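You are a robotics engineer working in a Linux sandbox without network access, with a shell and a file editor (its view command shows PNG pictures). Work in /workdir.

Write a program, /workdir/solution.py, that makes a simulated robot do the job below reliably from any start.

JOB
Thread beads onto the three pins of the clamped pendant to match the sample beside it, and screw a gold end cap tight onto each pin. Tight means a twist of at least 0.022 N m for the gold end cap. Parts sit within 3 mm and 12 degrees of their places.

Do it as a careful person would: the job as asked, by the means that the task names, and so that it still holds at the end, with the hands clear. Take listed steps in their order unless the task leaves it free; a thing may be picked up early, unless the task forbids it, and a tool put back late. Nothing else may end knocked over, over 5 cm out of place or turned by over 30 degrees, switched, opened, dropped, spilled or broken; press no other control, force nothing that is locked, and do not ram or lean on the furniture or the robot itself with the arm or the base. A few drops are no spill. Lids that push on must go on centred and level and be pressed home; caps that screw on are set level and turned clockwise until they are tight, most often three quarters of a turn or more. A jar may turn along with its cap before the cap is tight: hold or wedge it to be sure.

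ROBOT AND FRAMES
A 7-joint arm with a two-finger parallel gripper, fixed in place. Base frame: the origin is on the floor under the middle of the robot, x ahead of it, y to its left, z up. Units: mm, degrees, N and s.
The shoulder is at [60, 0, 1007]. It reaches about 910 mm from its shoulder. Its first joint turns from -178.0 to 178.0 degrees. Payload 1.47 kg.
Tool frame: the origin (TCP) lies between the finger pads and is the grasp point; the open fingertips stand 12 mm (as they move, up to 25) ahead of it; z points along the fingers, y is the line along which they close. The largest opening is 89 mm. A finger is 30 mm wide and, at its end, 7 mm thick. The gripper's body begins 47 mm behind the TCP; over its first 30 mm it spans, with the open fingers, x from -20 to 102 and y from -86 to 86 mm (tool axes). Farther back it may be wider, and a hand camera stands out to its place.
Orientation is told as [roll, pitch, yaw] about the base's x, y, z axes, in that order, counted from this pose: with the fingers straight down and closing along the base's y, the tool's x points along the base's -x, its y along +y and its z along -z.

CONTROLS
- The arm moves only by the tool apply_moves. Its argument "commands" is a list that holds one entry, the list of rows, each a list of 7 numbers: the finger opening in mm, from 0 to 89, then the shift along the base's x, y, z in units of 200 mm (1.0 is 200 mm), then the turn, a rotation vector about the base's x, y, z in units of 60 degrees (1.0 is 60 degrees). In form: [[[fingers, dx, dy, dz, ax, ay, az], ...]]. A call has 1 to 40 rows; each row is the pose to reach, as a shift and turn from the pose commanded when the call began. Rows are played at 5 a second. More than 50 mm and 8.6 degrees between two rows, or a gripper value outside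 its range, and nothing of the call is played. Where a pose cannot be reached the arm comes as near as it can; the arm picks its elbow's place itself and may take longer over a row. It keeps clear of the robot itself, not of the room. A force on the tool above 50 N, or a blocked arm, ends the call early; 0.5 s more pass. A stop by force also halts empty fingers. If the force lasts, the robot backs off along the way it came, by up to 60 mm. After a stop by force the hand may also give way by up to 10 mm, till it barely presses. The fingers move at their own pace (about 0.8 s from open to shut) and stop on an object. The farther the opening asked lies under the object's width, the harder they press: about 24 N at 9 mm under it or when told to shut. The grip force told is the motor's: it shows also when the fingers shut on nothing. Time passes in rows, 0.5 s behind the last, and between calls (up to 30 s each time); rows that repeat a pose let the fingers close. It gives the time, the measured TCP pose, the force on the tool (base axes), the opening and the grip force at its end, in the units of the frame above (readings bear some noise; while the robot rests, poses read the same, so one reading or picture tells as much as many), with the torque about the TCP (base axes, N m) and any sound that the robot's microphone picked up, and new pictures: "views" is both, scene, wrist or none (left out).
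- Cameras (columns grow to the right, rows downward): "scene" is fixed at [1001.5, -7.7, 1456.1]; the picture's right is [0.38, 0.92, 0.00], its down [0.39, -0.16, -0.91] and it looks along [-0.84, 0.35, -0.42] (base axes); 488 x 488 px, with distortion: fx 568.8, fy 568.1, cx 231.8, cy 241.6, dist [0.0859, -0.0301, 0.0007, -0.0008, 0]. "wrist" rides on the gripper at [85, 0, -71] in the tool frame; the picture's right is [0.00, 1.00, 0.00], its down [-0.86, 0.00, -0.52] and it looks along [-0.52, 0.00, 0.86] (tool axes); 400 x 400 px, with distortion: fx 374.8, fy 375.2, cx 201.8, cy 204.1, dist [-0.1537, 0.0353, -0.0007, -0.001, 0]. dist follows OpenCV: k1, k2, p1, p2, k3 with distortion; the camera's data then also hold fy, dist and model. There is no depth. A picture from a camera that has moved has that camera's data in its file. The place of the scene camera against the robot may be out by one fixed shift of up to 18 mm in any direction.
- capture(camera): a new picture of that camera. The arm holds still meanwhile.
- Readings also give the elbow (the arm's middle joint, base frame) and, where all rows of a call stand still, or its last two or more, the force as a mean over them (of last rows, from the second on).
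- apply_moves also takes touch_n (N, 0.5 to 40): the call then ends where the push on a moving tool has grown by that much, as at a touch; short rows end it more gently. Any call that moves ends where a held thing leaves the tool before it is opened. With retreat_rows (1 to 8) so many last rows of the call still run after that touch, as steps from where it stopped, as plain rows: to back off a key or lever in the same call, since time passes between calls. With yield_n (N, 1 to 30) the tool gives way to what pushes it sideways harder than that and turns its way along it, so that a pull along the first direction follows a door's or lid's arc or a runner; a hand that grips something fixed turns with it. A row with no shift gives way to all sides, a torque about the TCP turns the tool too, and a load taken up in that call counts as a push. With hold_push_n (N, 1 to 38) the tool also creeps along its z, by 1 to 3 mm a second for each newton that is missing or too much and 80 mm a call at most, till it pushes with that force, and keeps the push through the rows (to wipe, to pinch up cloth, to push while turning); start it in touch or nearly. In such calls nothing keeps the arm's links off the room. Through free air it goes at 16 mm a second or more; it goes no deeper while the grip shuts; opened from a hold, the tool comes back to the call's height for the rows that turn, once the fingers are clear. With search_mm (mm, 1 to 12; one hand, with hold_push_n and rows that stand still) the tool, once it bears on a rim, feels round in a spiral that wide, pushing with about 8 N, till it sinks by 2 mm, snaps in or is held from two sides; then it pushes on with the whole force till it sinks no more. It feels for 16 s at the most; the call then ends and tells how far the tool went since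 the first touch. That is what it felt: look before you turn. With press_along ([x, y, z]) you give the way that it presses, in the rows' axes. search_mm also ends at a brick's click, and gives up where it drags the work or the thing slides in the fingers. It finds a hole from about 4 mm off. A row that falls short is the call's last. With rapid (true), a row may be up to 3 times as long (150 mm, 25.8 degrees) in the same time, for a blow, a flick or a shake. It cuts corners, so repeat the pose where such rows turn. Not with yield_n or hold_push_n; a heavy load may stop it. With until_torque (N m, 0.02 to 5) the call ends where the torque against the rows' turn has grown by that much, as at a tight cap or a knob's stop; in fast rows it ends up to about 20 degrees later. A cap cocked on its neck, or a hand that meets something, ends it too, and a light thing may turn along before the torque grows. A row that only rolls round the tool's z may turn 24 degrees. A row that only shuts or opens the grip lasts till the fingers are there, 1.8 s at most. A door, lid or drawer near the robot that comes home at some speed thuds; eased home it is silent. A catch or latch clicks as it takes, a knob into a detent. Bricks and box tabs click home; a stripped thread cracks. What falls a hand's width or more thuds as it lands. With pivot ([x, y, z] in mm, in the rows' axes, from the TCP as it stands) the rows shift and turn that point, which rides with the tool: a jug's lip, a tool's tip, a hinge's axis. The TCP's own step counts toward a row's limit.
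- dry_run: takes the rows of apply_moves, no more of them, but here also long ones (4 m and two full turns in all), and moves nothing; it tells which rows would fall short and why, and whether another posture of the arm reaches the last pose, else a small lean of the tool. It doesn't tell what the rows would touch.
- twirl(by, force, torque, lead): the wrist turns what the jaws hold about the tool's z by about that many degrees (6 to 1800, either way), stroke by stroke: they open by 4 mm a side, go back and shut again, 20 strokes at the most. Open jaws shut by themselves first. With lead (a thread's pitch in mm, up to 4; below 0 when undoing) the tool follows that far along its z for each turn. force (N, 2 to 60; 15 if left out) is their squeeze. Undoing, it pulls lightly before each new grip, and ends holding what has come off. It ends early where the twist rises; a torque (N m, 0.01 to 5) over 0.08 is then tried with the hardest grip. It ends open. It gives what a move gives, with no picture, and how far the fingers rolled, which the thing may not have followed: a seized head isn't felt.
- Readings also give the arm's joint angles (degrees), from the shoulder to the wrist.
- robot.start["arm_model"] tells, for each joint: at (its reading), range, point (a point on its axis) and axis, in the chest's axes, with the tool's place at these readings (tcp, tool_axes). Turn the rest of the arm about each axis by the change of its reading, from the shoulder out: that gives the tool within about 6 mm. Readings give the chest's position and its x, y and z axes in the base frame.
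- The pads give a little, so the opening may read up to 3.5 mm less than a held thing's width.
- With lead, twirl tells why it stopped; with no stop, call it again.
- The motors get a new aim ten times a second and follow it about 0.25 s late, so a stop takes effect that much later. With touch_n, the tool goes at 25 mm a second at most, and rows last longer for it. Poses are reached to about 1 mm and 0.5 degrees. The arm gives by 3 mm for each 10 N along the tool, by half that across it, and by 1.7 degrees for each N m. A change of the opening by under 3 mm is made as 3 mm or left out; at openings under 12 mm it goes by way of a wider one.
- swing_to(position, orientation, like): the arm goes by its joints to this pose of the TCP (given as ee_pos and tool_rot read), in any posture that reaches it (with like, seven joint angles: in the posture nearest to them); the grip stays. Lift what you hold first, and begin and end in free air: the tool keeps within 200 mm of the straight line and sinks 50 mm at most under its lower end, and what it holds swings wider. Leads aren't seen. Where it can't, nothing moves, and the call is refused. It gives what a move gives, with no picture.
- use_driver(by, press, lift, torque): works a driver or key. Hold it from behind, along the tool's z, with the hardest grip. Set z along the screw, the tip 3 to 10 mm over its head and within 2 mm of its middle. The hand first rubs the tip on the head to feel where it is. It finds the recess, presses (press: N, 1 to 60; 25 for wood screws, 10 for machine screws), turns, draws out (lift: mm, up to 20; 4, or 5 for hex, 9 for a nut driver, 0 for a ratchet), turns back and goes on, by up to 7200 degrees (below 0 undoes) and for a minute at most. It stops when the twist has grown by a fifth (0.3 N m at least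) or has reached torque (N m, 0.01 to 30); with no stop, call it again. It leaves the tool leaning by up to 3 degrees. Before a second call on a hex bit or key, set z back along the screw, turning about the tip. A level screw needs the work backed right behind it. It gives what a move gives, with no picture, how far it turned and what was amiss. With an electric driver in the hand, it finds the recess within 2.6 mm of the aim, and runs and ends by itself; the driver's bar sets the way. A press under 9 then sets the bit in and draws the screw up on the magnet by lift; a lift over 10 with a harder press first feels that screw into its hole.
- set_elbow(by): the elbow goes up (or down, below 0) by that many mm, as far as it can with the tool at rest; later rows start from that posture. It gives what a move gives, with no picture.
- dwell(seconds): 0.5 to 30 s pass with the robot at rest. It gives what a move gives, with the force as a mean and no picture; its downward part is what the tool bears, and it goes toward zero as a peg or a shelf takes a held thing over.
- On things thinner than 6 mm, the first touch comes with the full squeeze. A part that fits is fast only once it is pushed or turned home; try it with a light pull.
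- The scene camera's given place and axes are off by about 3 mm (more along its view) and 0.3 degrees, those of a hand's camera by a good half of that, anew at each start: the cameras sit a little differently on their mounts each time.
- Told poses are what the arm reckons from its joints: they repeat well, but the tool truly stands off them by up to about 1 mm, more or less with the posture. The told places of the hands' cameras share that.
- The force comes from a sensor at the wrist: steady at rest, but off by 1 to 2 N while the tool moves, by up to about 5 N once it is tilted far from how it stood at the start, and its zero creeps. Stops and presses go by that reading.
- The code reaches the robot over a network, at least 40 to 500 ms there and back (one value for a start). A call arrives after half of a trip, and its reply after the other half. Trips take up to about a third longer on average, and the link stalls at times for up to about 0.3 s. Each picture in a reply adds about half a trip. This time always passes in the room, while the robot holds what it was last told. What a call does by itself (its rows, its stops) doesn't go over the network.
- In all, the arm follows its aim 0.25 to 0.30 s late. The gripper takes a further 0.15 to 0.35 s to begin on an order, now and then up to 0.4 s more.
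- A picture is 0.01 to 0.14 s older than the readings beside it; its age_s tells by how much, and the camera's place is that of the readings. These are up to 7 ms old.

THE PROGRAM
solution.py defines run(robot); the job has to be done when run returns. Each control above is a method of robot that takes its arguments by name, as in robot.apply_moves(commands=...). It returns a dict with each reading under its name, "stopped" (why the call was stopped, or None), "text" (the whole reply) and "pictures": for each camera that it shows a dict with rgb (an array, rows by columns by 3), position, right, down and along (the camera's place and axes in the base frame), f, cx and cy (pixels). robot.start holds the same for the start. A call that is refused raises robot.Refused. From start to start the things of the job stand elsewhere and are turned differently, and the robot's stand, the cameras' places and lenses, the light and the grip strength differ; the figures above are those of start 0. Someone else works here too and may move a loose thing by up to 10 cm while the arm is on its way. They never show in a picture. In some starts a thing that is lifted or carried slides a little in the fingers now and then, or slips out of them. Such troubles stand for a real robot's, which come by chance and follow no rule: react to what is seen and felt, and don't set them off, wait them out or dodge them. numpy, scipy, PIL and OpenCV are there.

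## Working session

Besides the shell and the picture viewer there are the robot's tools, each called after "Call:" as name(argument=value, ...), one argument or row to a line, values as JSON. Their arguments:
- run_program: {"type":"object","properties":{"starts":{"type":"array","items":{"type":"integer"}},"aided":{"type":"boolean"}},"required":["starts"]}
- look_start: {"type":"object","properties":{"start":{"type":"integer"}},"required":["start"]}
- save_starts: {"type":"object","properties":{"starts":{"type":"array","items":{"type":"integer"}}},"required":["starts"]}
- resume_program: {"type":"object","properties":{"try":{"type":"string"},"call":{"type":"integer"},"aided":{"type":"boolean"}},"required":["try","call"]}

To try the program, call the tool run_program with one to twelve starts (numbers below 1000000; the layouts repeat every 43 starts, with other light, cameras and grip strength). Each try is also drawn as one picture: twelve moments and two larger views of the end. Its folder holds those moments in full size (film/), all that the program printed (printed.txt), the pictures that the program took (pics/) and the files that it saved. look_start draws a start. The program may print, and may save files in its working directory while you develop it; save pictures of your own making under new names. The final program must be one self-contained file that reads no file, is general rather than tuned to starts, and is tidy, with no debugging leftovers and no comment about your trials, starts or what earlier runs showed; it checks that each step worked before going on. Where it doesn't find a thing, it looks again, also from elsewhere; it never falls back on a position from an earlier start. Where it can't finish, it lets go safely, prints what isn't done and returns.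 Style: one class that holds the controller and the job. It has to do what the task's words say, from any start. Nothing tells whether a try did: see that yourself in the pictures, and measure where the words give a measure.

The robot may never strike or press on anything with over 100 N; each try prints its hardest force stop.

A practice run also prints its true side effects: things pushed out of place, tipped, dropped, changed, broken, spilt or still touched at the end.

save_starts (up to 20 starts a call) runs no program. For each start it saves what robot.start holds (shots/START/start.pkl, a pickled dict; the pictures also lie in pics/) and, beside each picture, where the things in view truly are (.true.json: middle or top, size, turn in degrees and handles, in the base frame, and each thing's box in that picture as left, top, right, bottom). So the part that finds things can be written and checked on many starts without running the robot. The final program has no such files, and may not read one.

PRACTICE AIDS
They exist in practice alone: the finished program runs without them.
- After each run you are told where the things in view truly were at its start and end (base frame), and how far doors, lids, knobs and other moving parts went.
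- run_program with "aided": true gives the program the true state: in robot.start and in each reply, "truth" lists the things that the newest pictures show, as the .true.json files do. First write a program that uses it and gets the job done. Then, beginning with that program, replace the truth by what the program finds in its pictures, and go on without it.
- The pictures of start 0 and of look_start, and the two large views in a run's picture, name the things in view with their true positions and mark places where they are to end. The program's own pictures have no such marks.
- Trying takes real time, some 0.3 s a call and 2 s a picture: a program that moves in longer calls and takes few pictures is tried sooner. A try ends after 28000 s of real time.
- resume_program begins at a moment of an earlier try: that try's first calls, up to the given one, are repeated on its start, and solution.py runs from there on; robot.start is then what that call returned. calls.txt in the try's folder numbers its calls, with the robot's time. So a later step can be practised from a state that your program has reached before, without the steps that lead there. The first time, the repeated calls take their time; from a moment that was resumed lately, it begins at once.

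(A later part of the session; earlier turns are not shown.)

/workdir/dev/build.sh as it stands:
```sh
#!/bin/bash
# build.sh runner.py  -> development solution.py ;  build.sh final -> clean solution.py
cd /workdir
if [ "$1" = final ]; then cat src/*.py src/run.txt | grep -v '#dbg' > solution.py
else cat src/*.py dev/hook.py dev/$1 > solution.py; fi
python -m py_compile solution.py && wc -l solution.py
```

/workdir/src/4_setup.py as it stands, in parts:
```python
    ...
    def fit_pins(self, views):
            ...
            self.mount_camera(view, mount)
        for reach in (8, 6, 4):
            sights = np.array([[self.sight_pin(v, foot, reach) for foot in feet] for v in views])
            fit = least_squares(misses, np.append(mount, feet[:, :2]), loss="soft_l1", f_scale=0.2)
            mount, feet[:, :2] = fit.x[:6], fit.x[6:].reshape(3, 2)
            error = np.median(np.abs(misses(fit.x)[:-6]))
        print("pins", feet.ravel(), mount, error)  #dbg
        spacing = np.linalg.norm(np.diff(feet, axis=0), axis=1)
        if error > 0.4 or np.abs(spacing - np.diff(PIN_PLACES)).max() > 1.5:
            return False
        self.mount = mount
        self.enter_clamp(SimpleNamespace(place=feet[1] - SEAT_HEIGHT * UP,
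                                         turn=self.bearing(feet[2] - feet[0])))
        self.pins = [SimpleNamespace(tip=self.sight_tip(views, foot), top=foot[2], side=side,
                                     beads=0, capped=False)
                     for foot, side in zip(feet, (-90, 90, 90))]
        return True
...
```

View /workdir/view/m.png

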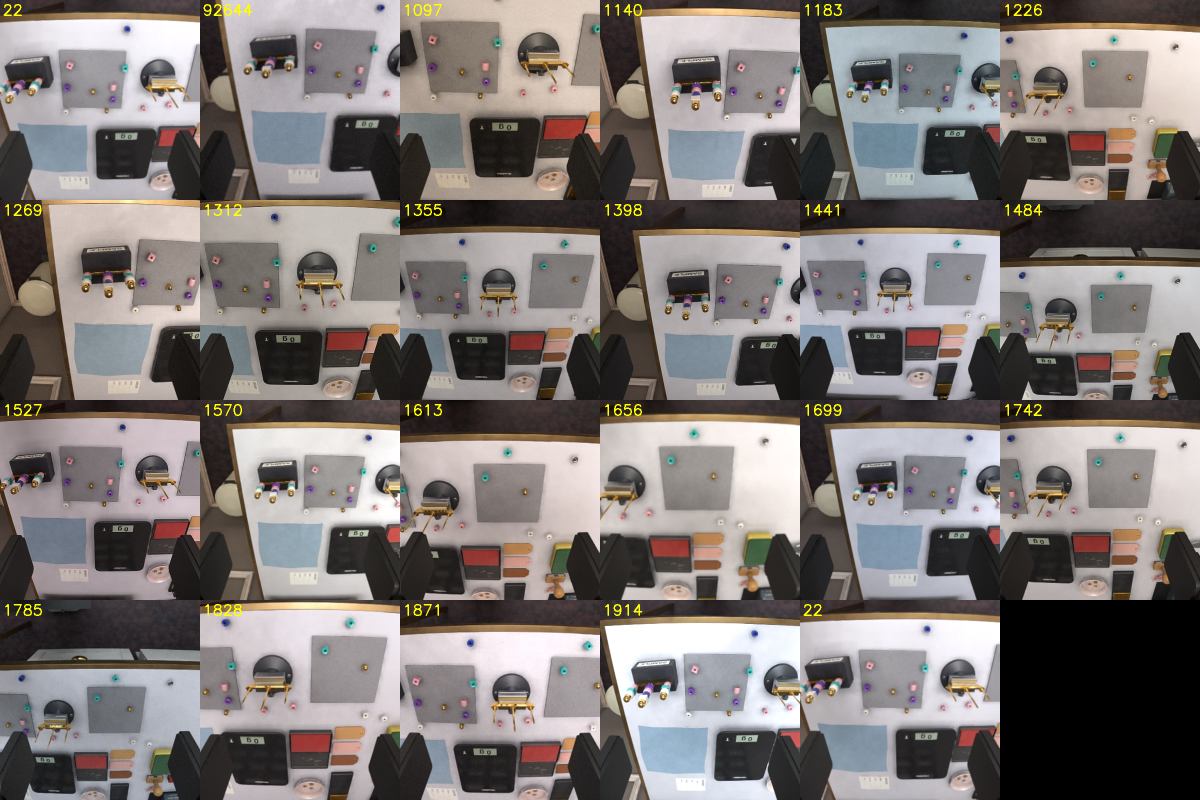

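```bash
cd /workdir; sed -i 's/np.diff(PIN_PLACES)).max() > 1.5/np.diff(PIN_PLACES)).max() > 1.0/' src/4_setup.py; grep -n "PIN_PLACES)).max" src/4_setup.py; dev/build.sh r2.py
```

```text
120:        if error > 0.4 or np.abs(spacing - np.diff(PIN_PLACES)).max() > 1.0:
1652 solution.py
```

Call:
run_program(
  starts=[1914,1656,1097,1183],
)

```text
start 1914: the program ran to its end; ended at 1226 s after 536 calls; force stops 0; side effects: none; picture: runs/042_start1914/film.png
truly, at the start (base frame, mm): pink barrel bead middle [435.0, 22.0, 951.0], turned -94.0 degrees; teal cube bead middle [306.0, 280.0, 946.0], turned -89.0 degrees; white round bead middle [508.0, -95.0, 947.0], turned -125.0 degrees; silver ribbed bead middle [319.0, 419.0, 944.0], turned 80.0 degrees; purple hexagonal bead middle [439.0, -86.0, 951.0], turned -40.0 degrees; pink round bead middle [489.0, 171.0, 947.0], turned -162.0 degrees; blue barrel bead middle [304.0, 49.0, 947.0], turned -48.0 degrees; white cube bead middle [512.0, 342.0, 946.0], turned -37.0 degrees; pink barrel bead middle [499.0, 104.0, 947.0], turned 170.0 degrees; teal cube bead middle [387.0, 47.0, 951.0], turned -128.0 degrees; white round bead middle [524.0, 392.0, 947.0], turned -7.0 degrees; gold end cap middle [393.0, 320.0, 952.0], turned 176.0 degrees; gold end cap middle [507.0, 10.0, 947.0], turned -28.0 degrees; gold end cap middle [449.0, -25.0, 952.0], turned -47.0 degrees; sample pendant stand middle [394.0, -163.0, 1014.0], turned -86.0 degrees; pink cube bead middle [382.0, -76.0, 951.0], turned -71.0 degrees
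truly, at the end (base frame, mm): pink barrel bead middle [412.0, 96.0, 1017.0], turned -157.0 degrees; teal cube bead middle [413.0, 164.0, 1031.0], turned -135.0 degrees; white round bead middle [412.0, 164.0, 1045.0], turned -124.0 degrees; silver ribbed bead middle [413.0, 131.0, 1014.0], turned -3.0 degrees; purple hexagonal bead middle [412.0, 130.0, 1025.0], turned 16.0 degrees; pink round bead middle [413.0, 130.0, 1038.0], turned -132.0 degrees; blue barrel bead middle [412.0, 130.0, 1052.0], turned 42.0 degrees; white cube bead middle [413.0, 130.0, 1066.0], turned 47.0 degrees; pink barrel bead middle [412.0, 164.0, 1017.0], turned 140.0 degrees; teal cube bead middle [413.0, 96.0, 1031.0], turned -136.0 degrees; white round bead middle [413.0, 96.0, 1045.0], turned -8.0 degrees; gold end cap middle [412.0, 130.0, 1081.0], turned 133.0 degrees; gold end cap middle [412.0, 96.0, 1059.0], turned -9.0 degrees; gold end cap middle [412.0, 164.0, 1059.0], turned 60.0 degrees; teal barrel bead middle [357.0, 235.0, 952.0], turned -70.0 degrees; purple round bead middle [469.0, 24.0, 952.0], turned -69.0 degrees
truly, parts that move: bench scale tare button slides from 0 (shut) to 2 (open) mm: -0 at the start, -0 to -0 on the way, -0 at the end
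['# Done: all beads are threaded and the three end caps are tight.'] 1225.8

start 1656: the program ran to its end; ended at 961 s after 445 calls; force stops 0; side effects: none; picture: runs/042_start1656/film.png
truly, at the start (base frame, mm): pink barrel bead middle [436.0, 24.0, 951.0], turned -95.0 degrees; teal cube bead middle [306.0, 280.0, 946.0], turned -89.0 degrees; white round bead middle [508.0, -95.0, 947.0], turned -125.0 degrees; silver ribbed bead middle [319.0, 419.0, 944.0], turned 80.0 degrees; purple hexagonal bead middle [437.0, -85.0, 951.0], turned -41.0 degrees; pink round bead middle [489.0, 171.0, 947.0], turned -162.0 degrees; blue barrel bead middle [304.0, 49.0, 947.0], turned -48.0 degrees; white cube bead middle [512.0, 342.0, 946.0], turned -37.0 degrees; pink barrel bead middle [499.0, 104.0, 947.0], turned 170.0 degrees; teal cube bead middle [388.0, 49.0, 951.0], turned -129.0 degrees; white round bead middle [524.0, 392.0, 947.0], turned -7.0 degrees; gold end cap middle [393.0, 320.0, 952.0], turned 176.0 degrees; gold end cap middle [507.0, 10.0, 947.0], turned -27.0 degrees; gold end cap middle [449.0, -24.0, 952.0], turned -48.0 degrees; teal barrel bead middle [357.0, 235.0, 952.0], turned -70.0 degrees; flocked bead board middle [407.0, 285.0, 942.0], turned -90.0 degrees
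truly, at the end (base frame, mm): pink barrel bead middle [412.0, 96.0, 1017.0], turned -178.0 degrees; teal cube bead middle [412.0, 164.0, 1031.0], turned -46.0 degrees; white round bead middle [412.0, 97.0, 1045.0], turned -124.0 degrees; silver ribbed bead middle [412.0, 131.0, 1014.0], turned 79.0 degrees; purple hexagonal bead middle [412.0, 130.0, 1025.0], turned 14.0 degrees; pink round bead middle [412.0, 130.0, 1038.0], turned -111.0 degrees; blue barrel bead middle [412.0, 130.0, 1052.0], turned 42.0 degrees; white cube bead middle [412.0, 131.0, 1066.0], turned -46.0 degrees; pink barrel bead middle [412.0, 164.0, 1017.0], turned 140.0 degrees; teal cube bead middle [412.0, 95.0, 1031.0], turned -136.0 degrees; white round bead middle [412.0, 164.0, 1045.0], turned -8.0 degrees; gold end cap middle [412.0, 130.0, 1081.0], turned 178.0 degrees; gold end cap middle [412.0, 96.0, 1059.0], turned 8.0 degrees; gold end cap middle [412.0, 164.0, 1059.0], turned -48.0 degrees; teal barrel bead middle [357.0, 235.0, 952.0], turned -70.0 degrees; purple round bead middle [470.0, 24.0, 952.0], turned -70.0 degrees
truly, parts that move: bench scale tare button slides from 0 (shut) to 2 (open) mm: -0 at the start, -0 to -0 on the way, -0 at the end
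['# Done: all beads are threaded and the three end caps are tight.'] 961.4

start 1097: the program ran to its end; ended at 1161 s after 477 calls; force stops 0; side effects: none; picture: runs/042_start1097/film.png
truly, at the start (base frame, mm): pink barrel bead middle [436.0, 24.0, 951.0], turned -95.0 degrees; teal cube bead middle [306.0, 280.0, 946.0], turned -89.0 degrees; white round bead middle [508.0, -95.0, 947.0], turned -125.0 degrees; silver ribbed bead middle [319.0, 419.0, 944.0], turned 80.0 degrees; purple hexagonal bead middle [437.0, -85.0, 951.0], turned -41.0 degrees; pink round bead middle [489.0, 171.0, 947.0], turned -162.0 degrees; blue barrel bead middle [304.0, 49.0, 947.0], turned -48.0 degrees; white cube bead middle [512.0, 342.0, 946.0], turned -37.0 degrees; pink barrel bead middle [499.0, 104.0, 947.0], turned 170.0 degrees; teal cube bead middle [388.0, 49.0, 951.0], turned -129.0 degrees; white round bead middle [524.0, 392.0, 947.0], turned -7.0 degrees; gold end cap middle [393.0, 320.0, 952.0], turned 176.0 degrees; gold end cap middle [507.0, 10.0, 947.0], turned -28.0 degrees; gold end cap middle [449.0, -24.0, 952.0], turned -48.0 degrees; purple round bead middle [470.0, 24.0, 952.0], turned -70.0 degrees; flocked bead board middle [425.0, -25.0, 942.0], turned -92.0 degrees
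truly, at the end (base frame, mm): pink barrel bead middle [412.0, 96.0, 1017.0], turned -175.0 degrees; teal cube bead middle [412.0, 165.0, 1031.0], turned -135.0 degrees; white round bead middle [412.0, 95.0, 1045.0], turned -127.0 degrees; silver ribbed bead middle [413.0, 130.0, 1014.0], turned 79.0 degrees; purple hexagonal bead middle [412.0, 129.0, 1025.0], turned -43.0 degrees; pink round bead middle [412.0, 130.0, 1038.0], turned -111.0 degrees; blue barrel bead middle [412.0, 130.0, 1052.0], turned 42.0 degrees; white cube bead middle [413.0, 130.0, 1066.0], turned -44.0 degrees; pink barrel bead middle [413.0, 165.0, 1017.0], turned 140.0 degrees; teal cube bead middle [412.0, 96.0, 1031.0], turned -134.0 degrees; white round bead middle [412.0, 164.0, 1045.0], turned -8.0 degrees; gold end cap middle [412.0, 130.0, 1081.0], turned 178.0 degrees; gold end cap middle [412.0, 96.0, 1059.0], turned -9.0 degrees; gold end cap middle [412.0, 164.0, 1059.0], turned -33.0 degrees; teal barrel bead middle [357.0, 235.0, 952.0], turned -70.0 degrees; purple round bead middle [469.0, 24.0, 952.0], turned -70.0 degrees
truly, parts that move: bench scale tare button slides from 0 (shut) to 2 (open) mm: -0 at the start, -0 to -0 on the way, -0 at the end
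['# Done: all beads are threaded and the three end caps are tight.'] 1160.8

start 1183: the program ran to its end; ended at 1131 s after 483 calls; force stops 0; side effects: none; picture: runs/042_start1183/film.png
truly, at the start (base frame, mm): pink barrel bead middle [435.0, 23.0, 951.0], turned -94.0 degrees; teal cube bead middle [306.0, 280.0, 946.0], turned -89.0 degrees; white round bead middle [508.0, -95.0, 947.0], turned -125.0 degrees; silver ribbed bead middle [319.0, 419.0, 944.0], turned 80.0 degrees; purple hexagonal bead middle [438.0, -86.0, 951.0], turned -40.0 degrees; pink round bead middle [489.0, 171.0, 947.0], turned -162.0 degrees; blue barrel bead middle [304.0, 49.0, 947.0], turned -48.0 degrees; white cube bead middle [512.0, 342.0, 946.0], turned -37.0 degrees; pink barrel bead middle [499.0, 104.0, 947.0], turned 170.0 degrees; teal cube bead middle [387.0, 48.0, 951.0], turned -128.0 degrees; white round bead middle [524.0, 392.0, 947.0], turned -7.0 degrees; gold end cap middle [393.0, 320.0, 952.0], turned 176.0 degrees; gold end cap middle [507.0, 10.0, 947.0], turned -28.0 degrees; gold end cap middle [449.0, -25.0, 952.0], turned -48.0 degrees; sample pendant stand middle [394.0, -163.0, 1014.0], turned -86.0 degrees; pink cube bead middle [382.0, -75.0, 951.0], turned -71.0 degrees
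truly, at the end (base frame, mm): pink barrel bead middle [413.0, 96.0, 1017.0], turned -176.0 degrees; teal cube bead middle [412.0, 164.0, 1031.0], turned -45.0 degrees; white round bead middle [412.0, 96.0, 1045.0], turned -126.0 degrees; silver ribbed bead middle [413.0, 130.0, 1014.0], turned 80.0 degrees; purple hexagonal bead middle [413.0, 130.0, 1025.0], turned -44.0 degrees; pink round bead middle [413.0, 131.0, 1038.0], turned -112.0 degrees; blue barrel bead middle [412.0, 130.0, 1052.0], turned 42.0 degrees; white cube bead middle [412.0, 130.0, 1066.0], turned -44.0 degrees; pink barrel bead middle [413.0, 163.0, 1017.0], turned 140.0 degrees; teal cube bead middle [412.0, 96.0, 1031.0], turned -134.0 degrees; white round bead middle [413.0, 164.0, 1045.0], turned -8.0 degrees; gold end cap middle [412.0, 130.0, 1081.0], turned 177.0 degrees; gold end cap middle [412.0, 96.0, 1059.0], turned -72.0 degrees; gold end cap middle [412.0, 164.0, 1059.0], turned -45.0 degrees; teal barrel bead middle [357.0, 235.0, 952.0], turned -70.0 degrees; purple round bead middle [466.0, 24.0, 952.0], turned -69.0 degrees
truly, parts that move: bench scale tare button slides from 0 (shut) to 2 (open) mm: -0 at the start, -0 to -0 on the way, -0 at the end
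['# Done: all beads are threaded and the three end caps are tight.'] 1130.5
```

```bash
cd /workdir; grep -H "# clamp\|# sample" runs/042_*/calls.log | cut -c1-130; python dev/A.py 042 | grep -v detour | cut -c1-200
```

```text
runs/042_start1097/calls.log:# clamp namespace(match=np.float32(0.6949958), turn=np.float64(92.0), place=array([413.88, 134.09, 94
runs/042_start1097/calls.log:# sample namespace(match=np.float32(0.8281059), turn=np.float64(92.0), place=array([ 397.12, -164.25,
runs/042_start1183/calls.log:# clamp namespace(match=np.float32(0.7117339), turn=np.float64(92.0), place=array([415.23, 131.96, 94
runs/042_start1183/calls.log:# sample namespace(match=np.float32(0.8371453), turn=np.float64(92.0), place=array([ 397.17, -163.15,
runs/042_start1656/calls.log:# clamp namespace(match=np.float32(0.6999703), turn=np.float64(88.0), place=array([409.21, 133.  , 94
runs/042_start1656/calls.log:# sample namespace(match=np.float32(0.82262194), turn=np.float64(92.0), place=array([ 396.57, -164.55
runs/042_start1914/calls.log:# clamp namespace(match=np.float32(0.6935117), turn=np.float64(88.0), place=array([413.83, 128.44, 94
runs/042_start1914/calls.log:# sample namespace(match=np.float32(0.78800344), turn=np.float64(92.0), place=array([ 397.22, -164.06
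042_start1097 {'setdown': 4, 'inspect': 22, 'blank': 0} lead 0.13 turned ['876', '892', '885']
042_start1183 {'setdown': 5, 'inspect': 26, 'blank': 1} lead 0.13 turned ['902', '905', '895']
     # hover [ 1.92 -2.89] -0.28
042_start1656 {'setdown': 3, 'inspect': 23, 'blank': 0} lead 0.07 turned ['893', '893', '898']
042_start1914 {'setdown': 4, 'inspect': 33, 'blank': 7} lead 0.16 turned ['919', '894', '882']
     # hover [2.98 2.5 ] -0.26
```

```bash
cd /workdir; grep -v "^[0-9]\|# view" runs/042_start1914/calls.log | grep -v "# grip\|# down\|# stroke\|# turn\|detour" | cut -c1-170 | sed -n 8,130p
```

```text
# felt True [ 412.23  129.94 1082.4 ] 1080.0
# pins [ 412.21   95.95 1009.5   412.22  129.94 1009.5   412.25  163.94 1009.5 ] [-0.27  0.51  2.4  -0.01 -0.01 -0.04] 0.04814606669580712
# tips [1059.5 1057.  1057.5 1062.  1059.5]
# tips [1080.   1079.75 1078.75 1080.5  1082.25]
# tips [1058.75 1058.5  1057.25 1060.   1057.75]
# sample namespace(match=np.float32(0.78800344), turn=np.float64(92.0), place=array([ 397.22, -164.06,  940.  ]))
# boards [409.22 285.94 425.72 -27.56] [0. 0.] [0.79 0.69] [0.34 0.69 0.79]
# placed [ 394.41 -163.38  940.  ] 93.41499907238259 [33.97 34.29]
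#   tints 1.0 0.006 # pink barrel 0 cub 0.37 0.19 [ 0.36 -0.09  0.38]
#   tints 0.97 0.005 # teal cube -1 rou 0.65 0.38 [ 0.36 -0.08 -0.04]
#   tints 0.0 0.005 # pale round 0 hex 0.5 0.24 [0.29 0.03 0.1 ]
#   tints 0.01 0.087 #   tints 0.75 0.005 # purple hexagonal 15 rou 0.53 0.32 [ 0.05 -0.06  0.23]
#   tints 1.0 0.005 # pink round 0 hex 0.51 0.2 [0.13 0.   0.25]
#   tints 0.99 0.009 # blue barrel 0 cub 0.48 0.2 [-0.17 -0.08 -0.06]
#   tints 0.0 0.004 # pale cube 1 hex 0.74 0.41 [ 0.1   0.   -0.42]
#   tints 1.0 0.006 # pink barrel 0 cub 0.36 0.27 [-0.48 -0.06  0.28]
#   tints 0.77 0.005 # teal cube 0 hex 0.58 0.33 [-0.46 -0.06  0.3 ]
#   tints 0.0 0.006 # pale round 0 hex 0.51 0.16 [-0.24 -0.07 -0.01]
# inspect pink [381.4  -77.22 949.  ] cube standing [382.27 -75.83 952.33   0.     0.    63.69] 5.8 1.01 | cube lying 0.67
# inspect pink [435.63  22.01 949.  ] barrel lying [435.19  22.3  951.79  -5.19  90.     0.  ] 5.0 0.71 | hexagonal lying 0.51
# hover [2.98 2.5 ] -0.26
# inspect pink [435.19  22.3  951.79] barrel lying [440.19  27.29 946.52  87.28  90.     0.  ] -0.3 0.01 | cube lying -0.02
# inspect pink [380.07 -20.08 949.  ] barrel lying [381.18 -20.98 951.66 155.54  90.     0.  ] 4.9 0.72 | cube lying 0.45
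# hover [ 0.12 -0.  ] 0.84
# set down [ 492.01 -210.12  948.85] 1.4095691756069755 above -0.1
# inspect pink [ 494.99 -205.49  949.  ] barrel standing [ 495.1  -204.87  947.44    0.      0.      0.  ] -0.1 1.07 | round standing 0.68
# hover [0.3  0.28] 1.03
# probe 0 barrel -10.7 [ 0.1  0.  15.8] 12.9
# inspect teal [386.8   49.13 949.  ] cube standing [386.93  47.1  951.71   0.     0.     7.9 ] 5.2 1.01 | cube leaning 0.62
# hover [0.08 0.75] 1.11
# set down [ 477.62 -210.65  946.55] 0.7207567423334922 above -2.5
# inspect teal [ 477.2  -210.46  949.  ] cube standing [ 477.83 -210.47  947.01    0.      0.     34.66] 0.5 0.88 | barrel standing 0.65
# hover [0.06 0.23] 1.08
# probe 0 cube -11.3 [-0.  -0.4 16.1] 13.3
# sparkle 0.0012
# inspect pale [281.48  83.38 949.  ] barrel lying [276.48  80.68 946.36  86.58  90.     0.  ] -0.4 -0.04 | round lying -0.05
# sparkle 0.0013
# inspect pale [257.88 196.34 949.  ] round lying [253.02 201.34 953.54  98.83  90.     0.  ] 5.2 -0.03 | barrel lying -0.03
# sparkle 0.0013
# inspect pale [280.88 256.18 949.  ] hexagonal lying [285.88 251.18 952.96  89.47  90.     0.  ] 5.4 0.05 | round aslant 0.04
# sparkle 0.0015
# inspect pale [281.88 307.34 949.  ] barrel lying [286.88 312.34 951.92  55.06  90.     0.  ] 5.1 -0.03 | hexagonal lying -0.04
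# sparkle 0.001
# inspect pale [281.88 395.18 949.  ] hexagonal lying [286.2  398.2  951.96  90.51  90.     0.  ] 4.4 0.09 | cube leaning 0.05
# sparkle 0.0185
# inspect pale [317.33 420.76 949.  ] ribbed leaning [319.27 419.6  946.02  80.63  21.02   0.  ] -0.2 0.65 | ribbed standing 0.63
# sparkle 0.0012
# inspect pale [281.86 479.98 949.  ] barrel lying [286.65 484.98 951.8   63.06  90.     0.  ] 5.0 -0.04 | round lying -0.05
# sparkle 0.0038
# inspect pale [524.83 393.35 949.  ] round standing [524.09 391.82 946.97   0.     0.     0.  ] 0.2 0.8 | cube standing 0.62
# hover [0.39 0.29] 0.86
# probe 0 round -10.9 [-0.2 -0.2 15.8] 15.2
# inspect pink [499.13 103.78 949.  ] barrel standing [498.9  104.17 947.86   0.     0.     0.  ] 0.4 0.92 | barrel leaning 0.71
# hover [ 0.36 -0.13] 1.03
# probe 0 barrel -10.5 [ 0.57  0.1  15.5 ] 13.7
# inspect teal [357.25 231.94 949.  ] barrel standing [356.97 234.55 952.89   0.     0.     0.  ] 5.4 1.05 | round standing 0.68
# inspect teal [306.08 280.69 949.  ] cube standing [306.82 280.54 946.77   0.     0.    46.36] 0.3 0.99 | barrel standing 0.68
# hover [-0.13 -0.26] 1.23
# probe 0 cube -11.1 [ 0.53  0.1  16.3 ] 13.3
# sparkle 0.0025
# inspect pale [514.59 343.58 949.  ] cube standing [512.59 342.27 947.07   0.     0.     6.66] 0.6 0.92 | cube leaning 0.59
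# sparkle 0.0032
# inspect pale [509.08 -95.12 949.  ] round standing [508.57 -95.52 947.07   0.     0.     0.  ] 0.3 0.88 | cube standing 0.59
# hover [-0.05  0.24] 0.87
# probe 0 round -11.2 [ 0.36  0.   16.3 ] 14.8
# sparkle 0.0171
# inspect pale [317.21 419.87 949.  ] ribbed leaning [318.91 419.41 946.21 201.57  21.01   0.  ] -0.0 0.61 | ribbed standing 0.59
# sparkle 0.0181
# inspect pale [318.91 419.41 946.21] ribbed leaning [319.15 419.48 945.93  89.05  21.12   0.  ] -0.3 0.58 | ribbed standing 0.55
# hover [-0.29  0.72] 0.59
# set down [372.12 419.96 948.29] 0.8241206599432189 above -0.7
# sparkle 0.0151
# inspect pale [373.85 423.42 949.  ] ribbed standing [372.36 421.82 945.14   0.     0.     0.  ] 0.6 0.61 | ribbed leaning 0.56
# sparkle 0.0175
# inspect pale [372.36 421.82 945.14] ribbed standing [372.38 422.02 945.19   0.     0.     0.  ] 0.7 0.62 | ribbed leaning 0.56
# hover [ 0.49 -0.24] 0.54
# probe 0 ribbed -11.3 [ 0.43 -0.2  16.6 ] 14.4
# inspect purple [469.96  22.43 949.  ] round standing [470.27  23.66 952.01   0.     0.     0.  ] 5.3 1.03 | barrel standing 0.82
# inspect purple [438.86 -87.65 949.  ] hexagonal standing [438.95 -86.57 951.16   0.     0.    19.97] 5.2 1.1 | round standing 0.73
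# hover [-0.   -0.41] 1.06
# set down [ 477.3  -209.87  946.28] 1.3348970641502547 above -2.7
# inspect purple [ 476.31 -208.66  949.  ] hexagonal standing [ 477.22 -209.9   946.29    0.      0.     60.  ] 0.3 0.87 | round standing 0.66
# hover [0.29 0.43] 0.76
# probe 0 hexagonal -10.6 [-0.05  0.29 15.1 ] 15.6
# inspect pink [490.38 171.28 949.  ] round standing [489.43 171.28 946.91   0.     0.     0.  ] 0.2 0.98 | cube standing 0.73
# hover [-0.08 -0.56] 0.85
# probe 0 round -10.6 [ 0.5  0.  15.5] 15.2
# inspect blue [303.45  48.94 949.  ] barrel standing [303.54  49.07 947.69   0.     0.     0.  ] 0.2 1.03 | barrel leaning 0.64
# hover [-0.64  0.46] 1.0
# probe 0 barrel -10.6 [-0.07  0.6  15.6 ] 13.7
# sparkle 0.0023
# inspect pale [514.24 342.88 949.  ] cube standing [512.38 341.62 946.61   0.     0.     7.74] 0.1 0.92 | cube leaning 0.56
# hover [-0.56  0.92] 0.65
# probe 0 cube -10.9 [-0.22 -0.2  15.7 ] 13.3
# inspect gold [507.26   9.75 949.  ] cap standing [506.9    9.18 947.07   0.     0.     0.  ] -0.0 0.66 | cap lying 0.49
# hover [ 0.34 -0.19] 0.58
# probe 0 cap -6.1 [-0.32  0.2  10.8 ] 12.5
# caught 0.0 stopped in row 3: the force on the tool changed by as much as was asked; the commanded pose now lies on the row's line, as far along as the tool got
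# inspect gold [449.02 -24.84 949.  ] cap standing [449.26 -25.49 952.68   0.     0.     0.  ] 5.6 0.76 | cap lying 0.51
# hover [-0.4  0.3] 0.71
# probe 0 cap -4.0 [0.  0.1 8.9] 12.5
# caught 0.0 stopped in row 3: the force on the tool changed by as much as was asked; the commanded pose now lies on the row's line, as far along as the tool got
# inspect gold [393.28 320.58 949.  ] cap standing [393.36 320.09 952.55   0.     0.     0.  ] 5.4 0.76 | cap lying 0.51
# hover [-0.15 -0.44] 0.78
# probe 0 cap -4.5 [-0.37 -0.3   9.8 ] 12.5
# caught 0.0 stopped in row 4: the force on the tool changed by as much as was asked; the commanded pose now lies on the row's line, as far along as the tool got
# Done: all beads are threaded and the three end caps are tight.
```

```bash
cd /workdir; dev/build.sh final; grep -n "dbg\|print" solution.py; awk 'length>100' solution.py; python -c "import ast;ast.parse(open('solution.py').read())"; diff dev/final_039.py solution.py; cp solution.py dev/final_043.py; rm -rf src_043; cp -r src src_043; for s in 850634 826758 5617 840617 476987 93890 437601 501554 432136 678262 712345 654321; do ls -d runs/*_start$s shots/$s 2>/dev/null; echo -n "$((s%43)) "; done
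```

```text
1567 solution.py
1367:            print(f"A {piece.spot.colour} {piece.shape} piece slipped out of the fingers.")
1554:            print("Done: all beads are threaded and the three end caps are tight.")
1556:            print(f"Not finished: {trouble}.")
1559:                print(f"Pin {number}: {pin.beads} beads on, end cap {cap}.")
1563:            print(f"The hand could not be cleared: {trouble}.")
220c220,221
<         """How surely each pixel is dark, plain (bench or board) or of a colour, from 0 to 1."""
---
>         """How surely each pixel is of a colour, gold or glinting, dark, light, or else plain
>         like the bench and the boards; from 0 to 1."""
222a224,225
>         if name == "glinting":
>             return np.clip((view.rgb.max(2) - 235) / 15, self.tint(view.chroma, "gold"), 1)
224,225c227,228
<         if name == "dark":
<             return dark
---
>         if name in ("dark", "light"):
>             return dark if name == "dark" else 1 - dark
577c580,581
<         """Looks over the bench, first where the scene camera points, until the clamp shows."""
---
>         """Looks over the bench, first where the scene camera points, until a clamp shows whose
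>         pins are borne out from near by."""
583,584c587,589
<                    ("gold", SEAT_HEIGHT - 2, [(x, 0) for x in (-34, -17, 0, 17, 34)])]
<         for turn in (0, 40, -40, 80, -80, 120, -120):
---
>                    ("light", 61, list(product((-20, 0, 20), (-10, 10)))),
>                    ("glinting", SEAT_HEIGHT - 2, [(x, 0) for x in (-34, -17, 0, 17, 34)])]
>         for turn in (0, 20, -20, 50, -50, 85, -85, 120, -120, 5):
595,597c600,604
<                 return
<             self.bench = self.shoulder[2] - 70
<         raise RuntimeError("the clamp was not found")
---
>                 if self.measure_pins():
>                     return
>                 self.go_high()
>             self.bench, self.mount, self.pins = self.shoulder[2] - 70, np.zeros(6), []
>         raise RuntimeError("the clamp and its pins were not found")
628c635,636
<         """Places the three pins, and the camera on its mount, by sight and then by touch."""
---
>         """Places the three pins, and the camera on its mount, by sight and then by touch; tells
>         whether they are there."""
653,654c661,662
<                     return
<         raise RuntimeError("the pins could not be made out")
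---
>                     return True
>         return False
678c686
<         if error > 0.4 or np.abs(spacing - np.diff(PIN_PLACES)).max() > 1.5:
---
>         if error > 0.4 or np.abs(spacing - np.diff(PIN_PLACES)).max() > 1.0:
1522d1529
<         self.measure_pins()
8 40 27 10 31 21 33 2 29 23 7 33 
```

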